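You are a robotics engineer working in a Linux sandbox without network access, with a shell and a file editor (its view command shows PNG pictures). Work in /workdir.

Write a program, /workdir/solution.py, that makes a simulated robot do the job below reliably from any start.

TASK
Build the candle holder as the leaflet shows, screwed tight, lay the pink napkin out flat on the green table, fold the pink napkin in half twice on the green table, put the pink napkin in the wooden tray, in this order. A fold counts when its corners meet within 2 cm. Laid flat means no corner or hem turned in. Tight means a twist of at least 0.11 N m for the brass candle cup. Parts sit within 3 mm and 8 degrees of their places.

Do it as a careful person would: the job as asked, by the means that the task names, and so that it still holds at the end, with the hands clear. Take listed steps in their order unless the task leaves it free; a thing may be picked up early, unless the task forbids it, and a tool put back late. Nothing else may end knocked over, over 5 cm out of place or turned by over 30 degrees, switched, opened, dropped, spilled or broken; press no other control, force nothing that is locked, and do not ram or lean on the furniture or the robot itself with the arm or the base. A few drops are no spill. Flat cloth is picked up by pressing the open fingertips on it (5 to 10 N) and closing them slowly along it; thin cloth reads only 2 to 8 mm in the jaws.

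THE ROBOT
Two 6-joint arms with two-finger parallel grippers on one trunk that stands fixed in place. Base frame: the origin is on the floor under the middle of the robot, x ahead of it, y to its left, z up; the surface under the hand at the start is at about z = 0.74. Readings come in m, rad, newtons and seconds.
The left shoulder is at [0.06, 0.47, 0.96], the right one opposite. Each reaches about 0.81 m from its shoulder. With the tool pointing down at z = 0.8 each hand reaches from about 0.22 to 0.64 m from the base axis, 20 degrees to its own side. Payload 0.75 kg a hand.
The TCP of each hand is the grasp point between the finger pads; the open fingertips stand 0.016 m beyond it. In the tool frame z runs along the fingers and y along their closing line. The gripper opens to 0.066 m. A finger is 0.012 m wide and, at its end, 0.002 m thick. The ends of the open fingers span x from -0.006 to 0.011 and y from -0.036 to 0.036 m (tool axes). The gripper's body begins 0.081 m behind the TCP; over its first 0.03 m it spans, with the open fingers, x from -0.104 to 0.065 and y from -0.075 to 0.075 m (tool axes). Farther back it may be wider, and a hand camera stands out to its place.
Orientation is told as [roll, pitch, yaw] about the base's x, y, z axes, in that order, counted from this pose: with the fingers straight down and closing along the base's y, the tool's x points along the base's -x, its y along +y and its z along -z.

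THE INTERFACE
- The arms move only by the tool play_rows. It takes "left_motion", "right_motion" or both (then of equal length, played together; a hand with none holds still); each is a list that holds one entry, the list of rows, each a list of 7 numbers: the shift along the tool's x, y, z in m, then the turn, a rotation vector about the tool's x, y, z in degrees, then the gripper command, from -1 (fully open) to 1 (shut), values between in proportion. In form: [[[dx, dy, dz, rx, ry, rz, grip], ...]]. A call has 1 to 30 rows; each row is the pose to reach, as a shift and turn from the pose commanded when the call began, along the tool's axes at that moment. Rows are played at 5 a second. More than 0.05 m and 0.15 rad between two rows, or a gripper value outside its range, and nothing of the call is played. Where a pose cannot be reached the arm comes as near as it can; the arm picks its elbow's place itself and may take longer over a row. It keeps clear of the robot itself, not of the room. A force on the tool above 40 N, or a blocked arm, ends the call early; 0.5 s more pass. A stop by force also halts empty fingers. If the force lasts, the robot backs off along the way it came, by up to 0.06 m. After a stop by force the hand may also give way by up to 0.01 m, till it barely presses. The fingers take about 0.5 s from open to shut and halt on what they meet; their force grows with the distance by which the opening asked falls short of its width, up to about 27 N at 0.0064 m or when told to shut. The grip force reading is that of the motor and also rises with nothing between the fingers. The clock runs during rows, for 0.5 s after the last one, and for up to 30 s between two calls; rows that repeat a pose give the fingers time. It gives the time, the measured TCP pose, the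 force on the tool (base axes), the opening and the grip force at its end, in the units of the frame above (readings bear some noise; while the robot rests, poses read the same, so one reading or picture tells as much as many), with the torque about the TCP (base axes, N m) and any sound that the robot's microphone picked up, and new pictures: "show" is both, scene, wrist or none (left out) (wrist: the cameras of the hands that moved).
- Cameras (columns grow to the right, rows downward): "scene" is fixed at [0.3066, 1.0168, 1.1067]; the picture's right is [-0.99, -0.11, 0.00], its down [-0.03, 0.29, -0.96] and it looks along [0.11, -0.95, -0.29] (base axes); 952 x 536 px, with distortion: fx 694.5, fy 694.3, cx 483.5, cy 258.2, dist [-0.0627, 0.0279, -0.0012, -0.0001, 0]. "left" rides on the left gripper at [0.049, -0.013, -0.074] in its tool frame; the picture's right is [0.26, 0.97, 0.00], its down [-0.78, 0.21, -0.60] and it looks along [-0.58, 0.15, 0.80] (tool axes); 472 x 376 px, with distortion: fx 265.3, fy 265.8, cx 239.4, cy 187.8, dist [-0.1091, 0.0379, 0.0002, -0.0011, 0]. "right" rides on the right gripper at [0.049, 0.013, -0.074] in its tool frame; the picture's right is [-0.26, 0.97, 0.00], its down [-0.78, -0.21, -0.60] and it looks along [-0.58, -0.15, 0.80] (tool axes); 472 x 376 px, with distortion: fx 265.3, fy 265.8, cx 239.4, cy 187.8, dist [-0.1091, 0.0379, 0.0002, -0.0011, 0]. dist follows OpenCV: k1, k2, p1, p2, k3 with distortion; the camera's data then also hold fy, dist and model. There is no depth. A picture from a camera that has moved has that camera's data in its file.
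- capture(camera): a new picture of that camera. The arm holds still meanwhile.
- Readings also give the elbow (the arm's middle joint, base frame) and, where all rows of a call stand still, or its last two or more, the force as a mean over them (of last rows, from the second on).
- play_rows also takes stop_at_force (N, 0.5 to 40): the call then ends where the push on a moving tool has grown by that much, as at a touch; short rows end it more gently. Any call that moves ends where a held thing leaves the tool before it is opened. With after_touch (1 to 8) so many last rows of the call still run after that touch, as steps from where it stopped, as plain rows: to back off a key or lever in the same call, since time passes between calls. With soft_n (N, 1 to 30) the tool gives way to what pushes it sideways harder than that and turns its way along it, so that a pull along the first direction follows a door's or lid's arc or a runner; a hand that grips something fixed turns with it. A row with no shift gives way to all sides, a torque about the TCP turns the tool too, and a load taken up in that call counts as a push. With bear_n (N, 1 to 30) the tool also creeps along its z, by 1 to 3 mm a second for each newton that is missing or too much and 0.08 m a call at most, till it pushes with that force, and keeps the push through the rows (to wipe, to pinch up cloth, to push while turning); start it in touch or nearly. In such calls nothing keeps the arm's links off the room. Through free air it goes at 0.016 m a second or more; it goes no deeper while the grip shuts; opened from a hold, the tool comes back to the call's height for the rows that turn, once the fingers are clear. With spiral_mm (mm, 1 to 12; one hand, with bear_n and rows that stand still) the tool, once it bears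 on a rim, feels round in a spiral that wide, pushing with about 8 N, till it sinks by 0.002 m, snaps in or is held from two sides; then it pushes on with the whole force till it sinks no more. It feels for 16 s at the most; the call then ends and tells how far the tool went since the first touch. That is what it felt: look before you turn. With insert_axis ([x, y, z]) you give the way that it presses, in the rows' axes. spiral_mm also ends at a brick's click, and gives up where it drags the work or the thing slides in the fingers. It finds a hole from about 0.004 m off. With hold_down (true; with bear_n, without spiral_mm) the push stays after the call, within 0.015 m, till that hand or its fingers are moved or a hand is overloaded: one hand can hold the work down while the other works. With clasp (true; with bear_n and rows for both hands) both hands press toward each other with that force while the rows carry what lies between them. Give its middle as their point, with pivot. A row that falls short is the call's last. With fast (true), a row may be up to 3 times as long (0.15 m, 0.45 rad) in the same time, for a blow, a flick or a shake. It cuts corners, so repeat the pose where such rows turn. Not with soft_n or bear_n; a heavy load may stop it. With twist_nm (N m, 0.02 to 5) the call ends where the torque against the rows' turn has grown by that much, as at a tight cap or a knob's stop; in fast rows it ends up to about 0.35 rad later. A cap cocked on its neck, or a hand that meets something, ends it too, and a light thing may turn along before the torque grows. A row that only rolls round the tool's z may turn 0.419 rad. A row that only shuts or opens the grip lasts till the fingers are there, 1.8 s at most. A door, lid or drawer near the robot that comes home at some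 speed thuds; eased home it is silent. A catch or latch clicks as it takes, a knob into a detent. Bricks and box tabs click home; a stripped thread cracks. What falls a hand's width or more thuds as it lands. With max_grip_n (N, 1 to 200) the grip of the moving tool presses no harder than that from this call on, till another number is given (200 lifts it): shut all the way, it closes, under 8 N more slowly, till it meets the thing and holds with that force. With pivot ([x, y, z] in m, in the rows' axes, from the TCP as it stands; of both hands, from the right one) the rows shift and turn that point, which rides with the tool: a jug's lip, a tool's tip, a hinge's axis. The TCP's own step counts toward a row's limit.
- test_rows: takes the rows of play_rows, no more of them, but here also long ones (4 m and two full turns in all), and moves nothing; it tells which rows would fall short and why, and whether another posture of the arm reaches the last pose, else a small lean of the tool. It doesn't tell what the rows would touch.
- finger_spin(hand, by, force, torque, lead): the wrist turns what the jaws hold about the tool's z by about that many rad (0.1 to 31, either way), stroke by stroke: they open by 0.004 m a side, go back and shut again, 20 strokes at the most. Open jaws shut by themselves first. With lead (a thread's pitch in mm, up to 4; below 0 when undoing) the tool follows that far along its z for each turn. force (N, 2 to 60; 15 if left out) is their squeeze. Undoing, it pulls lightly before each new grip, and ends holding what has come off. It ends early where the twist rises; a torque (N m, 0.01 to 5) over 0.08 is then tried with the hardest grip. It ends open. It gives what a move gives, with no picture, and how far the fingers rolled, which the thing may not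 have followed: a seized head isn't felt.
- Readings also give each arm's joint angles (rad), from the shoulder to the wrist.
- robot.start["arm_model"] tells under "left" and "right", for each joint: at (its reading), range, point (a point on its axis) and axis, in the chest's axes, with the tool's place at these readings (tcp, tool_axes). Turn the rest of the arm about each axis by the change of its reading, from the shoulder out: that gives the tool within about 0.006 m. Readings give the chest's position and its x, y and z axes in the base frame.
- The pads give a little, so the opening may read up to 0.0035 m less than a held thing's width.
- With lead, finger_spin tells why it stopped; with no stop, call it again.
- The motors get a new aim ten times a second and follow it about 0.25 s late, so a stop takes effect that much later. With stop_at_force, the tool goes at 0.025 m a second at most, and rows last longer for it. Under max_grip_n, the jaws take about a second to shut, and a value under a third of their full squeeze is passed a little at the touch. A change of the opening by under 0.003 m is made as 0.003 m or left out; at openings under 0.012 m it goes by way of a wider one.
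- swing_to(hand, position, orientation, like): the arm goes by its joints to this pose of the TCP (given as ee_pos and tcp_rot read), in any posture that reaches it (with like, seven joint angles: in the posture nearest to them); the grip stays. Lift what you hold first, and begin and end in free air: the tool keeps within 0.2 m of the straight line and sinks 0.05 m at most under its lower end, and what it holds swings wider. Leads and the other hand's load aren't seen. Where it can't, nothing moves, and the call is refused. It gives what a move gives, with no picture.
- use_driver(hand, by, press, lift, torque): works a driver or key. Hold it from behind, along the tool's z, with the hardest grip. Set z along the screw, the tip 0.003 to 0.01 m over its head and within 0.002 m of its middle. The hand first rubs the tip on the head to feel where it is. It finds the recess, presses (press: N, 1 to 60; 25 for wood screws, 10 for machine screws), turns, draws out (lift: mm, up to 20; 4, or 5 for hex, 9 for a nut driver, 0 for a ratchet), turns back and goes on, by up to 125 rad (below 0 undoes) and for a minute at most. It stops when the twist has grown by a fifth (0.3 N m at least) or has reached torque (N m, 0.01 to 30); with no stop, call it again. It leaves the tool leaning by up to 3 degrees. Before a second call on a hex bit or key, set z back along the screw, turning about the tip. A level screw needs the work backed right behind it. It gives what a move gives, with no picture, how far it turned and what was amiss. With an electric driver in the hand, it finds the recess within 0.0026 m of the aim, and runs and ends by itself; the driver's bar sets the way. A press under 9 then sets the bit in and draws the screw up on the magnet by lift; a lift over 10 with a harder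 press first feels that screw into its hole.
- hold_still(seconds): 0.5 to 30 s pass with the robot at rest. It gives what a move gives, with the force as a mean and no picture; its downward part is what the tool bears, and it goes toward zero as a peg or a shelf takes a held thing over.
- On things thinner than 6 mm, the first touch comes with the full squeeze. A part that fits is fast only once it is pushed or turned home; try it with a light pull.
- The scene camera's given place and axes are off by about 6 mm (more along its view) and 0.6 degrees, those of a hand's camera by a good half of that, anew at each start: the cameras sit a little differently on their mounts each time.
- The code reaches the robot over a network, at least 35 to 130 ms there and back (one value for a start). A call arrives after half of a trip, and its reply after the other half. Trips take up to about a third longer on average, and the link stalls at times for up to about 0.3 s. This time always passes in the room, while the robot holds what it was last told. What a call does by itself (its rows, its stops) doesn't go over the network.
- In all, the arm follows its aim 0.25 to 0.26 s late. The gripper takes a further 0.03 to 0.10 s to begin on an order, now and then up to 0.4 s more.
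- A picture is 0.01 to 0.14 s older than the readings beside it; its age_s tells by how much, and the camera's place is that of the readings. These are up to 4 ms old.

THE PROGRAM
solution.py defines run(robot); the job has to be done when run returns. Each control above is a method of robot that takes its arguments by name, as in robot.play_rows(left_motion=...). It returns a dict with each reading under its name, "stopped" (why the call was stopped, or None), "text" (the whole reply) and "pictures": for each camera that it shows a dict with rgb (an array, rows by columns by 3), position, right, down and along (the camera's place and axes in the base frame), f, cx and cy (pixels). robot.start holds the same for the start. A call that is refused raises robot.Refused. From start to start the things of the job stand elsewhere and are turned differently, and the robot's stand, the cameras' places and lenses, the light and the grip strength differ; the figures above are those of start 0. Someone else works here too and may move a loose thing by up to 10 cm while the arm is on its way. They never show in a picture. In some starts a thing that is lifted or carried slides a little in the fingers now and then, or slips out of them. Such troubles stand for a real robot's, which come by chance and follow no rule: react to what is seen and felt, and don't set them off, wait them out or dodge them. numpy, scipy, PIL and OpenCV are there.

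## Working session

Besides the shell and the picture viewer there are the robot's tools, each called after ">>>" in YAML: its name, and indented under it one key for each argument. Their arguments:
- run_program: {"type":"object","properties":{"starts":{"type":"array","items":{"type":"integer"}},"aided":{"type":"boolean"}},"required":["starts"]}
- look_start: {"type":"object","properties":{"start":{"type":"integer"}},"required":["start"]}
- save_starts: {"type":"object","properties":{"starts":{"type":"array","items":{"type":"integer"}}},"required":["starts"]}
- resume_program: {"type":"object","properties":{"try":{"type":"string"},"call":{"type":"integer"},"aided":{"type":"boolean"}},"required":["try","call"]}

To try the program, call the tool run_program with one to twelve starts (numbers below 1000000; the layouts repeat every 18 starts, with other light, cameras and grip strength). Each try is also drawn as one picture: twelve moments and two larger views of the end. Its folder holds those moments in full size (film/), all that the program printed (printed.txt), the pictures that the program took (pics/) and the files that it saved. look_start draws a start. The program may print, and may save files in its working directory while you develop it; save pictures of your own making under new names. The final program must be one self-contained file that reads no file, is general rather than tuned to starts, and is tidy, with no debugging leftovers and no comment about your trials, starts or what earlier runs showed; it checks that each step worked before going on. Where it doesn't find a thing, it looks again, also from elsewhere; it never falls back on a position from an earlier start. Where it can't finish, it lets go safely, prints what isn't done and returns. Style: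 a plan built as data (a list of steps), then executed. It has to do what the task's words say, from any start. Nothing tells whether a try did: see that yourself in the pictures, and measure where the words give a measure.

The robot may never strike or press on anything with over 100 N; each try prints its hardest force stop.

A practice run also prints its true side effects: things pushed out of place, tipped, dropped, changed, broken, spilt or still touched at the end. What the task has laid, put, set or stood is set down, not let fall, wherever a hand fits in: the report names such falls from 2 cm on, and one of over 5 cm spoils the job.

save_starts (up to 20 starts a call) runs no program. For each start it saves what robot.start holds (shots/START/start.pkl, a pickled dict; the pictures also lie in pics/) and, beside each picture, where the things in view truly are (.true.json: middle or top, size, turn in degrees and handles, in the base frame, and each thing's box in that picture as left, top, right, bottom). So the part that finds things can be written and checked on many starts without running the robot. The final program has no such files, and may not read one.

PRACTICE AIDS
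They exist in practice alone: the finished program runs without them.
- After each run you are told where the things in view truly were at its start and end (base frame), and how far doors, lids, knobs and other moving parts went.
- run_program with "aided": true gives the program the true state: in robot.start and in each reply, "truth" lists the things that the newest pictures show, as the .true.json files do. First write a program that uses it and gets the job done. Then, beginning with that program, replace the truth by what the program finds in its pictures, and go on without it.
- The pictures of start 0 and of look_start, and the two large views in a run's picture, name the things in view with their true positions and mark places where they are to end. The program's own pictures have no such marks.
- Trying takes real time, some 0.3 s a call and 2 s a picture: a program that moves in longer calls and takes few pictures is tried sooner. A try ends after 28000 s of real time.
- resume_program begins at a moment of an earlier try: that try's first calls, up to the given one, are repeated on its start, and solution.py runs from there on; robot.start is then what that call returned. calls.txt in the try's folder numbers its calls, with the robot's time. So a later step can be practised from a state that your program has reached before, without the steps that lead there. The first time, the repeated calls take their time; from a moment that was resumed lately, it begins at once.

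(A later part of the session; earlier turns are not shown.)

>>> run_program:
  starts: [4,22,40,58,76,94,112,130,11,29,47,1]
  aided: true

```text
start 4: the program ran to its end; ended at 223 s after 184 calls; force stops 0; side effects: napkin is still touched; picture: runs/053_start4/film.png
truly, at the start (base frame, m): birch foot middle [0.448, 0.24, 0.769], turned 80.0 degrees; teal leaf collar middle [0.333, 0.472, 0.746], turned 74.0 degrees; red berry ring middle [0.464, 0.46, 0.746], turned 24.0 degrees; brass drip dish middle [0.306, 0.241, 0.745], turned 159.0 degrees; short red candle middle [0.473, 0.379, 0.777], turned -174.0 degrees; brass candle cup middle [0.539, 0.205, 0.755], turned -31.0 degrees; pink napkin middle [0.377, 0.057, 0.755], its own corners [[0.406, 0.096, 0.741], [0.459, 0.038, 0.744], [0.405, -0.079, 0.741], [0.29, 0.142, 0.741]], 33% lying open; green table top [0.555, 0.05, 0.74], turned -90.0 degrees; wooden tray top [0.514, -0.271, 0.745], turned -104.0 degrees; wooden tray middle [0.514, -0.271, 0.754], turned -104.0 degrees; candle holder leaflet middle [0.766, 0.241, 0.873], turned -82.0 degrees
truly, at the end (base frame, m): birch foot middle [0.452, 0.354, 0.769], turned 76.0 degrees; teal leaf collar middle [0.333, 0.472, 0.746], turned 74.0 degrees; short red candle middle [0.479, 0.404, 0.777], turned 165.0 degrees; brass candle cup middle [0.542, 0.317, 0.755], turned -31.0 degrees; pink napkin middle [0.301, 0.092, 0.746], its own corners [[0.254, 0.19, 0.742], [0.24, 0.143, 0.758], [0.244, 0.158, 0.763], [0.222, 0.189, 0.745]], 28% lying open; green table top [0.555, 0.05, 0.74], turned -90.0 degrees; wooden tray top [0.514, -0.271, 0.745], turned -104.0 degrees; twine roll middle [0.385, -0.55, 0.759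], turned -90.0 degrees; brown mailer left inner wall middle [0.36, -0.656, 0.741], turned to -0.0 degrees (shut 90.0, open 0.0); wooden tray middle [0.514, -0.271, 0.754], turned -104.0 degrees; brown mailer left wall top middle [0.36, -0.685, 0.741], turned to -0.0 degrees (shut 90.0, open 0.0); brown mailer left outer wall middle [0.36, -0.715, 0.741], turned to -0.0 degrees (shut 90.0, open 0.0); brown mailer left front ear middle [0.283, -0.723, 0.741], turned to -0.0 degrees (shut 90.0, open 0.0); brown mailer left back ear middle [0.437, -0.723, 0.741], turned to 0.0 degrees (shut 90.0, open 0.0)
truly, parts that move: brown mailer left inner wall turns from 90 (shut) to 0 (open) degrees: -0 at the start, -0 to -0 on the way, -0 at the end; light switch rocker turns from -7 (shut) to 7 (open) degrees: 7 at the start, 7 to 7 on the way, 7 at the end; brown mailer left front ear turns from 90 (shut) to 0 (open) degrees: -0 at the start, -0 to -0 on the way, -0 at the end; brown mailer left outer wall turns from 90 (shut) to 0 (open) degrees: -0 at the start, -0 to -0 on the way, -0 at the end; brown mailer left back ear turns from 90 (shut) to 0 (open) degrees: 0 at the start, 0 to 0 on the way, 0 at the end; brown mailer left wall top turns from 90 (shut) to 0 (open) degrees: -0 at the start, -0 to -0 on the way, -0 at the end
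fold the napkin in half again: no grip
left: ['fold the napkin in half again'] rt 888

start 22: the program ran to its end; ended at 186 s after 143 calls; force stops 0; side effects: none; picture: runs/053_start22/film.png
truly, at the start (base frame, m): birch foot middle [0.448, 0.241, 0.769], turned 80.0 degrees; teal leaf collar middle [0.333, 0.473, 0.746], turned 74.0 degrees; red berry ring middle [0.464, 0.46, 0.746], turned 24.0 degrees; brass drip dish middle [0.306, 0.242, 0.745], turned 159.0 degrees; short red candle middle [0.473, 0.379, 0.777], turned -174.0 degrees; brass candle cup middle [0.539, 0.205, 0.755], turned -31.0 degrees; pink napkin middle [0.377, 0.057, 0.755], its own corners [[0.406, 0.096, 0.741], [0.459, 0.039, 0.744], [0.405, -0.079, 0.741], [0.29, 0.142, 0.741]], 33% lying open; green table top [0.555, 0.05, 0.74], turned -90.0 degrees; wooden tray top [0.515, -0.271, 0.745], turned -104.0 degrees; wooden tray middle [0.515, -0.271, 0.754], turned -104.0 degrees
truly, at the end (base frame, m): birch foot middle [0.451, 0.352, 0.769], turned 76.0 degrees; teal leaf collar middle [0.333, 0.473, 0.746], turned 74.0 degrees; red berry ring middle [0.464, 0.46, 0.746], turned 24.0 degrees; brass drip dish middle [0.31, 0.333, 0.745], turned 152.0 degrees; short red candle middle [0.478, 0.402, 0.777], turned 165.0 degrees; brass candle cup middle [0.545, 0.32, 0.755], turned -34.0 degrees; pink napkin middle [0.364, 0.181, 0.752], its own corners [[0.327, 0.249, 0.758], [0.357, 0.224, 0.743], [0.304, 0.236, 0.754], [0.254, 0.234, 0.745]], 17% lying open; green table top [0.555, 0.05, 0.74], turned -90.0 degrees; wooden tray top [0.515, -0.271, 0.745], turned -104.0 degrees; wooden tray middle [0.515, -0.271, 0.754], turned -104.0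 degrees
truly, parts that move: brown mailer left inner wall turns from 90 (shut) to 0 (open) degrees: -0 at the start, -0 to -0 on the way, -0 at the end; brown mailer left wall top turns from 90 (shut) to 0 (open) degrees: -0 at the start, -0 to -0 on the way, -0 at the end; brown mailer left outer wall turns from 90 (shut) to 0 (open) degrees: -0 at the start, -0 to -0 on the way, -0 at the end; brown mailer left back ear turns from 90 (shut) to 0 (open) degrees: 0 at the start, 0 to 0 on the way, 0 at the end; brown mailer left front ear turns from 90 (shut) to 0 (open) degrees: -0 at the start, -0 to -0 on the way, -0 at the end; light switch rocker turns from -7 (shut) to 7 (open) degrees: 7 at the start, 7 to 7 on the way, 7 at the end
left: [] rt 791

start 40: the program ran to its end; ended at 235 s after 170 calls; force stops 0; side effects: napkin is still touched; picture: runs/053_start40/film.png
truly, at the start (base frame, m): birch foot middle [0.448, 0.24, 0.769], turned 80.0 degrees; teal leaf collar middle [0.333, 0.472, 0.746], turned 74.0 degrees; red berry ring middle [0.464, 0.46, 0.746], turned 24.0 degrees; brass drip dish middle [0.306, 0.241, 0.745], turned 159.0 degrees; short red candle middle [0.473, 0.379, 0.777], turned -174.0 degrees; brass candle cup middle [0.539, 0.205, 0.755], turned -31.0 degrees; pink napkin middle [0.377, 0.057, 0.755], its own corners [[0.406, 0.096, 0.741], [0.459, 0.038, 0.744], [0.405, -0.079, 0.741], [0.29, 0.142, 0.741]], 33% lying open; green table top [0.555, 0.05, 0.74], turned -90.0 degrees; wooden tray top [0.514, -0.271, 0.745], turned -104.0 degrees; wooden tray middle [0.514, -0.271, 0.754], turned -104.0 degrees
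truly, at the end (base frame, m): birch foot middle [0.451, 0.353, 0.769], turned 76.0 degrees; teal leaf collar middle [0.333, 0.472, 0.746], turned 74.0 degrees; brass drip dish middle [0.309, 0.334, 0.745], turned 152.0 degrees; short red candle middle [0.479, 0.403, 0.777], turned 165.0 degrees; brass candle cup middle [0.542, 0.32, 0.755], turned -26.0 degrees; pink napkin middle [0.418, 0.066, 0.742], its own corners [[0.545, 0.223, 0.747], [0.588, -0.072, 0.741], [0.264, -0.106, 0.741], [0.254, 0.22, 0.743]], 92% lying open; green table top [0.555, 0.05, 0.74], turned -90.0 degrees; wooden tray top [0.514, -0.271, 0.745], turned -104.0 degrees; wooden tray middle [0.514, -0.271, 0.754], turned -104.0 degrees; candle holder leaflet middle [0.766, 0.241, 0.873], turned -82.0 degrees
truly, parts that move: light switch rocker turns from -7 (shut) to 7 (open) degrees: 7 at the start, 7 to 7 on the way, 7 at the end; brown mailer left inner wall turns from 90 (shut) to 0 (open) degrees: -0 at the start, -0 to -0 on the way, -0 at the end; brown mailer left outer wall turns from 90 (shut) to 0 (open) degrees: -0 at the start, -0 to -0 on the way, -0 at the end; brown mailer left front ear turns from 90 (shut) to 0 (open) degrees: -0 at the start, -0 to -0 on the way, -0 at the end; brown mailer left back ear turns from 90 (shut) to 0 (open) degrees: 0 at the start, 0 to 0 on the way, 0 at the end
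fold the napkin in half: no grip
left: ['fold the napkin in half'] rt 768

start 58: the program ran to its end; ended at 151 s after 111 calls; force stops 0; side effects: napkin is still touched; picture: runs/053_start58/film.png
truly, at the start (base frame, m): birch foot middle [0.448, 0.24, 0.769], turned 80.0 degrees; teal leaf collar middle [0.333, 0.472, 0.746], turned 74.0 degrees; red berry ring middle [0.464, 0.46, 0.746], turned 24.0 degrees; brass drip dish middle [0.306, 0.241, 0.745], turned 159.0 degrees; short red candle middle [0.473, 0.379, 0.777], turned -174.0 degrees; brass candle cup middle [0.539, 0.205, 0.755], turned -31.0 degrees; pink napkin middle [0.377, 0.057, 0.755], its own corners [[0.406, 0.096, 0.741], [0.459, 0.038, 0.744], [0.405, -0.079, 0.741], [0.29, 0.142, 0.741]], 33% lying open; green table top [0.555, 0.05, 0.74], turned -90.0 degrees; wooden tray top [0.514, -0.271, 0.745], turned -104.0 degrees; candle holder leaflet middle [0.766, 0.241, 0.873], turned -82.0 degrees
truly, at the end (base frame, m): birch foot middle [0.452, 0.355, 0.769], turned 74.0 degrees; teal leaf collar middle [0.333, 0.472, 0.746], turned 74.0 degrees; brass drip dish middle [0.31, 0.331, 0.745], turned 151.0 degrees; short red candle middle [0.479, 0.406, 0.777], turned 161.0 degrees; brass candle cup middle [0.542, 0.319, 0.755], turned -23.0 degrees; pink napkin middle [0.407, 0.068, 0.742], its own corners [[0.498, 0.235, 0.759], [0.578, -0.064, 0.746], [0.263, -0.102, 0.741], [0.242, 0.215, 0.742]], 90% lying open; green table top [0.555, 0.05, 0.74], turned -90.0 degrees; wooden tray top [0.514, -0.271, 0.745], turned -104.0 degrees; wooden tray middle [0.514, -0.271, 0.754], turned -104.0 degrees; candle holder leaflet middle [0.766, 0.241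, 0.873], turned -82.0 degrees
truly, parts that move: light switch rocker turns from -7 (shut) to 7 (open) degrees: 7 at the start, 7 to 7 on the way, 7 at the end
fold the napkin in half: no grip
left: ['fold the napkin in half'] rt 545

start 76: the program ran to its end; ended at 204 s after 170 calls; force stops 0; side effects: none; picture: runs/053_start76/film.png
truly, at the start (base frame, m): birch foot middle [0.448, 0.24, 0.769], turned 80.0 degrees; teal leaf collar middle [0.333, 0.472, 0.746], turned 74.0 degrees; red berry ring middle [0.464, 0.46, 0.746], turned 24.0 degrees; brass drip dish middle [0.306, 0.241, 0.745], turned 159.0 degrees; short red candle middle [0.473, 0.379, 0.777], turned -174.0 degrees; brass candle cup middle [0.539, 0.205, 0.755], turned -31.0 degrees; pink napkin middle [0.377, 0.057, 0.755], its own corners [[0.406, 0.096, 0.741], [0.459, 0.038, 0.744], [0.405, -0.079, 0.741], [0.29, 0.142, 0.741]], 33% lying open; green table top [0.555, 0.05, 0.74], turned -90.0 degrees; wooden tray top [0.514, -0.271, 0.745], turned -104.0 degrees
truly, at the end (base frame, m): birch foot middle [0.45, 0.353, 0.769], turned 76.0 degrees; teal leaf collar middle [0.333, 0.472, 0.746], turned 74.0 degrees; red berry ring middle [0.464, 0.46, 0.746], turned 24.0 degrees; brass drip dish middle [0.309, 0.332, 0.745], turned 154.0 degrees; short red candle middle [0.479, 0.402, 0.777], turned 177.0 degrees; brass candle cup middle [0.544, 0.32, 0.755], turned -28.0 degrees; pink napkin middle [0.348, 0.137, 0.743], its own corners [[0.287, 0.225, 0.742], [0.292, 0.21, 0.743], [0.274, 0.213, 0.756], [0.279, 0.226, 0.741]], 27% lying open; green table top [0.555, 0.05, 0.74], turned -90.0 degrees; wooden tray top [0.514, -0.271, 0.745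], turned -104.0 degrees; wooden tray middle [0.514, -0.271, 0.754], turned -104.0 degrees
truly, parts that move: light switch rocker turns from -7 (shut) to 7 (open) degrees: 7 at the start, 7 to 7 on the way, 7 at the end; brown mailer left inner wall turns from 90 (shut) to 0 (open) degrees: -0 at the start, -0 to -0 on the way, -0 at the end; brown mailer left outer wall turns from 90 (shut) to 0 (open) degrees: -0 at the start, -0 to -0 on the way, -0 at the end; brown mailer left front ear turns from 90 (shut) to 0 (open) degrees: -0 at the start, -0 to -0 on the way, -0 at the end; brown mailer left back ear turns from 90 (shut) to 0 (open) degrees: 0 at the start, 0 to 0 on the way, 0 at the end
left: [] rt 762

start 94: the program ran to its end; ended at 262 s after 196 calls; force stops 0; side effects: none; picture: runs/053_start94/film.png
truly, at the start (base frame, m): birch foot middle [0.448, 0.241, 0.769], turned 80.0 degrees; teal leaf collar middle [0.333, 0.473, 0.746], turned 74.0 degrees; red berry ring middle [0.464, 0.46, 0.746], turned 24.0 degrees; brass drip dish middle [0.306, 0.242, 0.745], turned 159.0 degrees; short red candle middle [0.473, 0.379, 0.777], turned -174.0 degrees; brass candle cup middle [0.539, 0.205, 0.755], turned -31.0 degrees; pink napkin middle [0.377, 0.057, 0.755], its own corners [[0.406, 0.096, 0.741], [0.459, 0.039, 0.744], [0.405, -0.079, 0.741], [0.29, 0.142, 0.741]], 33% lying open; green table top [0.555, 0.05, 0.74], turned -90.0 degrees; wooden tray top [0.515, -0.271, 0.745], turned -104.0 degrees; wooden tray middle [0.515, -0.271, 0.754], turned -104.0 degrees; candle holder leaflet middle [0.766, 0.241, 0.873], turned -82.0 degrees
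truly, at the end (base frame, m): birch foot middle [0.452, 0.354, 0.769], turned 75.0 degrees; teal leaf collar middle [0.333, 0.473, 0.746], turned 74.0 degrees; red berry ring middle [0.464, 0.46, 0.746], turned 24.0 degrees; brass drip dish middle [0.311, 0.331, 0.745], turned 151.0 degrees; short red candle middle [0.478, 0.404, 0.777], turned 158.0 degrees; brass candle cup middle [0.545, 0.319, 0.755], turned -33.0 degrees; pink napkin middle [0.397, 0.125, 0.746], its own corners [[0.369, 0.201, 0.743], [0.443, 0.172, 0.742], [0.353, 0.213, 0.762], [0.313, 0.209, 0.742]], 24% lying open; green table top [0.555, 0.05, 0.74], turned -90.0 degrees; wooden tray top [0.515, -0.271, 0.745], turned -104.0 degrees; wooden tray middle [0.515, -0.271, 0.754], turned -104.0 degrees
truly, parts that move: brown mailer left inner wall turns from 90 (shut) to 0 (open) degrees: -0 at the start, -0 to -0 on the way, -0 at the end; brown mailer left outer wall turns from 90 (shut) to 0 (open) degrees: -0 at the start, -0 to -0 on the way, -0 at the end; brown mailer left front ear turns from 90 (shut) to 0 (open) degrees: -0 at the start, -0 to -0 on the way, -0 at the end; brown mailer left back ear turns from 90 (shut) to 0 (open) degrees: 0 at the start, 0 to 0 on the way, 0 at the end
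left: [] rt 995

start 112: the program ran to its end; ended at 170 s after 143 calls; force stops 0; side effects: none; picture: runs/053_start112/film.png
truly, at the start (base frame, m): birch foot middle [0.448, 0.24, 0.769], turned 80.0 degrees; teal leaf collar middle [0.333, 0.472, 0.746], turned 74.0 degrees; red berry ring middle [0.464, 0.46, 0.746], turned 24.0 degrees; brass drip dish middle [0.306, 0.241, 0.745], turned 159.0 degrees; short red candle middle [0.473, 0.379, 0.777], turned -174.0 degrees; brass candle cup middle [0.539, 0.205, 0.755], turned -31.0 degrees; pink napkin middle [0.377, 0.057, 0.755], its own corners [[0.406, 0.096, 0.741], [0.459, 0.038, 0.744], [0.405, -0.079, 0.741], [0.29, 0.142, 0.741]], 33% lying open; green table top [0.555, 0.05, 0.74], turned -90.0 degrees; wooden tray top [0.514, -0.271, 0.745], turned -104.0 degrees; wooden tray middle [0.514, -0.271, 0.754], turned -104.0 degrees
truly, at the end (base frame, m): birch foot middle [0.449, 0.353, 0.769], turned 79.0 degrees; teal leaf collar middle [0.333, 0.472, 0.746], turned 74.0 degrees; red berry ring middle [0.464, 0.46, 0.746], turned 24.0 degrees; brass drip dish middle [0.313, 0.334, 0.745], turned 153.0 degrees; short red candle middle [0.479, 0.402, 0.777], turned 171.0 degrees; brass candle cup middle [0.543, 0.317, 0.755], turned -35.0 degrees; pink napkin middle [0.339, 0.135, 0.744], its own corners [[0.291, 0.218, 0.742], [0.311, 0.193, 0.742], [0.251, 0.209, 0.749], [0.244, 0.219, 0.741]], 29% lying open; green table top [0.555, 0.05, 0.74], turned -90.0 degrees; wooden tray top [0.514, -0.271, 0.745], turned -104.0 degrees; wooden tray middle [0.514, -0.271, 0.754], turned -104.0 degrees
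truly, parts that move: brown mailer left front ear turns from 90 (shut) to 0 (open) degrees: -0 at the start, -0 to -0 on the way, -0 at the end; brown mailer left back ear turns from 90 (shut) to 0 (open) degrees: 0 at the start, 0 to 0 on the way, 0 at the end; brown mailer left inner wall turns from 90 (shut) to 0 (open) degrees: -0 at the start, -0 to -0 on the way, -0 at the end; brown mailer left wall top turns from 90 (shut) to 0 (open) degrees: -0 at the start, -0 to -0 on the way, -0 at the end; brown mailer left outer wall turns from 90 (shut) to 0 (open) degrees: -0 at the start, -0 to -0 on the way, -0 at the end; light switch rocker turns from -7 (shut) to 7 (open) degrees: 7 at the start, 7 to 7 on the way, 7 at the end
left: [] rt 675

start 130: the program ran to its end; ended at 246 s after 185 calls; force stops 0; side effects: none; picture: runs/053_start130/film.png
truly, at the start (base frame, m): birch foot middle [0.448, 0.24, 0.769], turned 80.0 degrees; teal leaf collar middle [0.333, 0.472, 0.746], turned 74.0 degrees; red berry ring middle [0.464, 0.46, 0.746], turned 24.0 degrees; brass drip dish middle [0.306, 0.241, 0.745], turned 159.0 degrees; short red candle middle [0.473, 0.379, 0.777], turned -174.0 degrees; brass candle cup middle [0.539, 0.205, 0.755], turned -31.0 degrees; pink napkin middle [0.377, 0.057, 0.755], its own corners [[0.406, 0.096, 0.741], [0.459, 0.038, 0.744], [0.405, -0.079, 0.741], [0.29, 0.142, 0.741]], 33% lying open; green table top [0.555, 0.05, 0.74], turned -90.0 degrees; wooden tray top [0.514, -0.271, 0.745], turned -104.0 degrees; wooden tray middle [0.514, -0.271, 0.754], turned -104.0 degrees; candle holder leaflet middle [0.766, 0.241, 0.873], turned -82.0 degrees
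truly, at the end (base frame, m): birch foot middle [0.448, 0.354, 0.769], turned 79.0 degrees; teal leaf collar middle [0.333, 0.472, 0.746], turned 74.0 degrees; red berry ring middle [0.464, 0.46, 0.746], turned 24.0 degrees; brass drip dish middle [0.313, 0.332, 0.745], turned 151.0 degrees; short red candle middle [0.478, 0.403, 0.777], turned 171.0 degrees; brass candle cup middle [0.544, 0.319, 0.755], turned -31.0 degrees; pink napkin middle [0.343, 0.162, 0.751], its own corners [[0.293, 0.204, 0.743], [0.267, 0.189, 0.791], [0.265, 0.201, 0.76], [0.236, 0.172, 0.744]], 18% lying open; green table top [0.555, 0.05, 0.74], turned -90.0 degrees; wooden tray top [0.514, -0.271, 0.745], turned -104.0 degrees; wooden tray middle [0.514, -0.271, 0.754], turned -104.0 degrees
truly, parts that move: brown mailer left inner wall turns from 90 (shut) to 0 (open) degrees: -0 at the start, -0 to -0 on the way, -0 at the end; brown mailer left outer wall turns from 90 (shut) to 0 (open) degrees: -0 at the start, -0 to -0 on the way, -0 at the end; brown mailer left front ear turns from 90 (shut) to 0 (open) degrees: -0 at the start, -0 to -0 on the way, -0 at the end; brown mailer left back ear turns from 90 (shut) to 0 (open) degrees: 0 at the start, 0 to 0 on the way, 0 at the end; light switch rocker turns from -7 (shut) to 7 (open) degrees: 7 at the start, 7 to 7 on the way, 7 at the end
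left: [] rt 957

start 11: the program ran to its end; ended at 214 s after 168 calls; force stops 0; side effects: none; picture: runs/053_start11/film.png
truly, at the start (base frame, m): birch foot middle [0.439, 0.361, 0.769], turned 174.0 degrees; teal leaf collar middle [0.303, 0.368, 0.746], turned 88.0 degrees; red berry ring middle [0.379, 0.206, 0.746], turned 72.0 degrees; brass drip dish middle [0.559, 0.246, 0.745], turned 171.0 degrees; short red candle middle [0.303, 0.463, 0.777], turned 33.0 degrees; brass candle cup middle [0.573, 0.148, 0.755], turned 120.0 degrees; pink napkin middle [0.395, 0.024, 0.756], its own corners [[0.436, 0.031, 0.741], [0.473, -0.026, 0.748], [0.392, -0.087, 0.741], [0.309, 0.135, 0.741]], 31% lying open; green table top [0.555, 0.0, 0.74], turned -90.0 degrees; wooden tray top [0.422, -0.355, 0.745], turned -86.0 degrees; wooden tray middle [0.422, -0.355, 0.754], turned -86.0 degrees
truly, at the end (base frame, m): birch foot middle [0.45, 0.372, 0.769], turned 168.0 degrees; teal leaf collar middle [0.303, 0.368, 0.746], turned 88.0 degrees; red berry ring middle [0.38, 0.34, 0.746], turned 60.0 degrees; brass drip dish middle [0.559, 0.358, 0.745], turned -180.0 degrees; short red candle middle [0.303, 0.463, 0.777], turned 33.0 degrees; brass candle cup middle [0.573, 0.315, 0.755], turned 125.0 degrees; pink napkin middle [0.301, 0.087, 0.751], its own corners [[0.303, 0.145, 0.742], [0.334, 0.113, 0.742], [0.282, 0.151, 0.75], [0.246, 0.138, 0.741]], 17% lying open; green table top [0.555, 0.0, 0.74], turned -90.0 degrees; wooden tray top [0.422, -0.355, 0.745], turned -86.0 degrees; wooden tray middle [0.422, -0.355, 0.754], turned -86.0 degrees
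truly, parts that move: brown mailer left inner wall turns from 90 (shut) to 0 (open) degrees: -0 at the start, -0 to -0 on the way, -0 at the end; brown mailer left outer wall turns from 90 (shut) to 0 (open) degrees: -0 at the start, -0 to -0 on the way, -0 at the end; brown mailer left front ear turns from 90 (shut) to 0 (open) degrees: -0 at the start, -0 to -0 on the way, -0 at the end; light switch rocker turns from -7 (shut) to 7 (open) degrees: 7 at the start, 7 to 7 on the way, 7 at the end
left: [] rt 855

start 29: the program ran to its end; ended at 194 s after 153 calls; force stops 0; side effects: none; picture: runs/053_start29/film.png
truly, at the start (base frame, m): birch foot middle [0.439, 0.361, 0.769], turned 174.0 degrees; teal leaf collar middle [0.303, 0.368, 0.746], turned 88.0 degrees; red berry ring middle [0.379, 0.206, 0.746], turned 72.0 degrees; brass drip dish middle [0.559, 0.246, 0.745], turned 171.0 degrees; short red candle middle [0.303, 0.463, 0.777], turned 33.0 degrees; brass candle cup middle [0.573, 0.148, 0.755], turned 120.0 degrees; pink napkin middle [0.395, 0.024, 0.756], its own corners [[0.436, 0.031, 0.741], [0.473, -0.026, 0.748], [0.392, -0.087, 0.741], [0.309, 0.135, 0.741]], 31% lying open; green table top [0.555, 0.0, 0.74], turned -90.0 degrees; wooden tray top [0.422, -0.355, 0.745], turned -86.0 degrees; wooden tray middle [0.422, -0.355, 0.754], turned -86.0 degrees
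truly, at the end (base frame, m): birch foot middle [0.451, 0.374, 0.769], turned 170.0 degrees; teal leaf collar middle [0.303, 0.368, 0.746], turned 88.0 degrees; red berry ring middle [0.385, 0.334, 0.746], turned 54.0 degrees; brass drip dish middle [0.55, 0.346, 0.745], turned -173.0 degrees; short red candle middle [0.303, 0.463, 0.777], turned 33.0 degrees; brass candle cup middle [0.583, 0.32, 0.755], turned 118.0 degrees; pink napkin middle [0.289, 0.106, 0.753], its own corners [[0.331, 0.155, 0.743], [0.317, 0.163, 0.747], [0.221, 0.042, 0.744], [0.24, 0.167, 0.743]], 15% lying open; green table top [0.555, 0.0, 0.74], turned -90.0 degrees; wooden tray top [0.422, -0.355, 0.745], turned -86.0 degrees; wooden tray middle [0.422, -0.355, 0.754], turned -86.0 degrees
truly, parts that move: light switch rocker turns from -7 (shut) to 7 (open) degrees: 7 at the start, 7 to 7 on the way, 7 at the end; brown mailer left inner wall turns from 90 (shut) to 0 (open) degrees: -0 at the start, -0 to -0 on the way, -0 at the end; brown mailer left outer wall turns from 90 (shut) to 0 (open) degrees: -0 at the start, -0 to -0 on the way, -0 at the end; brown mailer left front ear turns from 90 (shut) to 0 (open) degrees: -0 at the start, -0 to -0 on the way, -0 at the end
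left: [] rt 844

start 47: the program ran to its end; ended at 297 s after 224 calls; force stops 0; side effects: none; picture: runs/053_start47/film.png
truly, at the start (base frame, m): birch foot middle [0.439, 0.361, 0.769], turned 174.0 degrees; teal leaf collar middle [0.303, 0.368, 0.746], turned 88.0 degrees; red berry ring middle [0.379, 0.206, 0.746], turned 72.0 degrees; brass drip dish middle [0.559, 0.246, 0.745], turned 171.0 degrees; short red candle middle [0.303, 0.463, 0.777], turned 33.0 degrees; brass candle cup middle [0.573, 0.148, 0.755], turned 120.0 degrees; pink napkin middle [0.395, 0.024, 0.756], its own corners [[0.436, 0.031, 0.741], [0.473, -0.026, 0.748], [0.392, -0.087, 0.741], [0.309, 0.135, 0.741]], 31% lying open; green table top [0.555, 0.0, 0.74], turned -90.0 degrees; wooden tray top [0.422, -0.355, 0.745], turned -86.0 degrees; wooden tray middle [0.422, -0.355, 0.754], turned -86.0 degrees; candle holder leaflet middle [0.766, 0.185, 0.873], turned -84.0 degrees
truly, at the end (base frame, m): birch foot middle [0.45, 0.372, 0.769], turned 165.0 degrees; teal leaf collar middle [0.303, 0.368, 0.746], turned 88.0 degrees; red berry ring middle [0.38, 0.343, 0.746], turned 69.0 degrees; brass drip dish middle [0.552, 0.353, 0.745], turned 171.0 degrees; short red candle middle [0.303, 0.463, 0.777], turned 33.0 degrees; brass candle cup middle [0.583, 0.318, 0.753], turned -172.0 degrees; pink napkin middle [0.357, 0.098, 0.745], its own corners [[0.329, 0.176, 0.743], [0.37, 0.169, 0.744], [0.283, 0.176, 0.749], [0.275, 0.182, 0.742]], 25% lying open; green table top [0.555, 0.0, 0.74], turned -90.0 degrees; wooden tray top [0.422, -0.355, 0.745], turned -86.0 degrees; wooden tray middle [0.422, -0.355, 0.754], turned -86.0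 degrees
truly, parts that move: brown mailer left inner wall turns from 90 (shut) to 0 (open) degrees: -0 at the start, -0 to -0 on the way, -0 at the end; brown mailer left outer wall turns from 90 (shut) to 0 (open) degrees: -0 at the start, -0 to -0 on the way, -0 at the end; brown mailer left front ear turns from 90 (shut) to 0 (open) degrees: -0 at the start, -0 to -0 on the way, -0 at the end; light switch rocker turns from -7 (shut) to 7 (open) degrees: 7 at the start, 7 to 7 on the way, 7 at the end
lay the napkin out flat: the fingers have not got the napkin
left: ['late'] rt 1017

start 1: the program ran to its end; ended at 173 s after 141 calls; force stops 0; side effects: none; picture: runs/053_start1/film.png
truly, at the start (base frame, m): birch foot middle [0.542, 0.143, 0.769], turned 163.0 degrees; teal leaf collar middle [0.351, 0.387, 0.746], turned -91.0 degrees; red berry ring middle [0.491, 0.278, 0.746], turned 121.0 degrees; brass drip dish middle [0.634, 0.396, 0.745], turned -95.0 degrees; short red candle middle [0.413, 0.245, 0.777], turned -22.0 degrees; brass candle cup middle [0.474, 0.417, 0.755], turned -81.0 degrees; pink napkin middle [0.471, -0.018, 0.754], its own corners [[0.505, 0.012, 0.741], [0.566, -0.045, 0.741], [0.505, -0.158, 0.741], [0.351, 0.044, 0.741]], 36% lying open; green table top [0.605, 0.0, 0.74], turned -90.0 degrees; wooden tray top [0.477, -0.329, 0.745], turned -88.0 degrees; wooden tray middle [0.477, -0.329, 0.754], turned -88.0 degrees
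truly, at the end (base frame, m): birch foot middle [0.534, 0.365, 0.769], turned 173.0 degrees; teal leaf collar middle [0.351, 0.387, 0.746], turned -91.0 degrees; red berry ring middle [0.458, 0.367, 0.746], turned -139.0 degrees; brass drip dish middle [0.634, 0.396, 0.745], turned -95.0 degrees; short red candle middle [0.401, 0.321, 0.777], turned 19.0 degrees; brass candle cup middle [0.474, 0.417, 0.755], turned -81.0 degrees; pink napkin middle [0.4, 0.119, 0.753], its own corners [[0.327, 0.186, 0.741], [0.368, 0.189, 0.742], [0.325, 0.194, 0.744], [0.3, 0.181, 0.755]], 16% lying open; green table top [0.605, 0.0, 0.74], turned -90.0 degrees; wooden tray top [0.477, -0.329, 0.745], turned -88.0 degrees; wooden tray middle [0.477, -0.329, 0.754], turned -88.0 degrees
truly, parts that move: brown mailer left inner wall turns from 90 (shut) to 0 (open) degrees: -0 at the start, -0 to -0 on the way, -0 at the end; brown mailer left front ear turns from 90 (shut) to 0 (open) degrees: -0 at the start, -0 to -0 on the way, -0 at the end; brown mailer left outer wall turns from 90 (shut) to 0 (open) degrees: -0 at the start, -0 to -0 on the way, -0 at the end
left: [] rt 737
```

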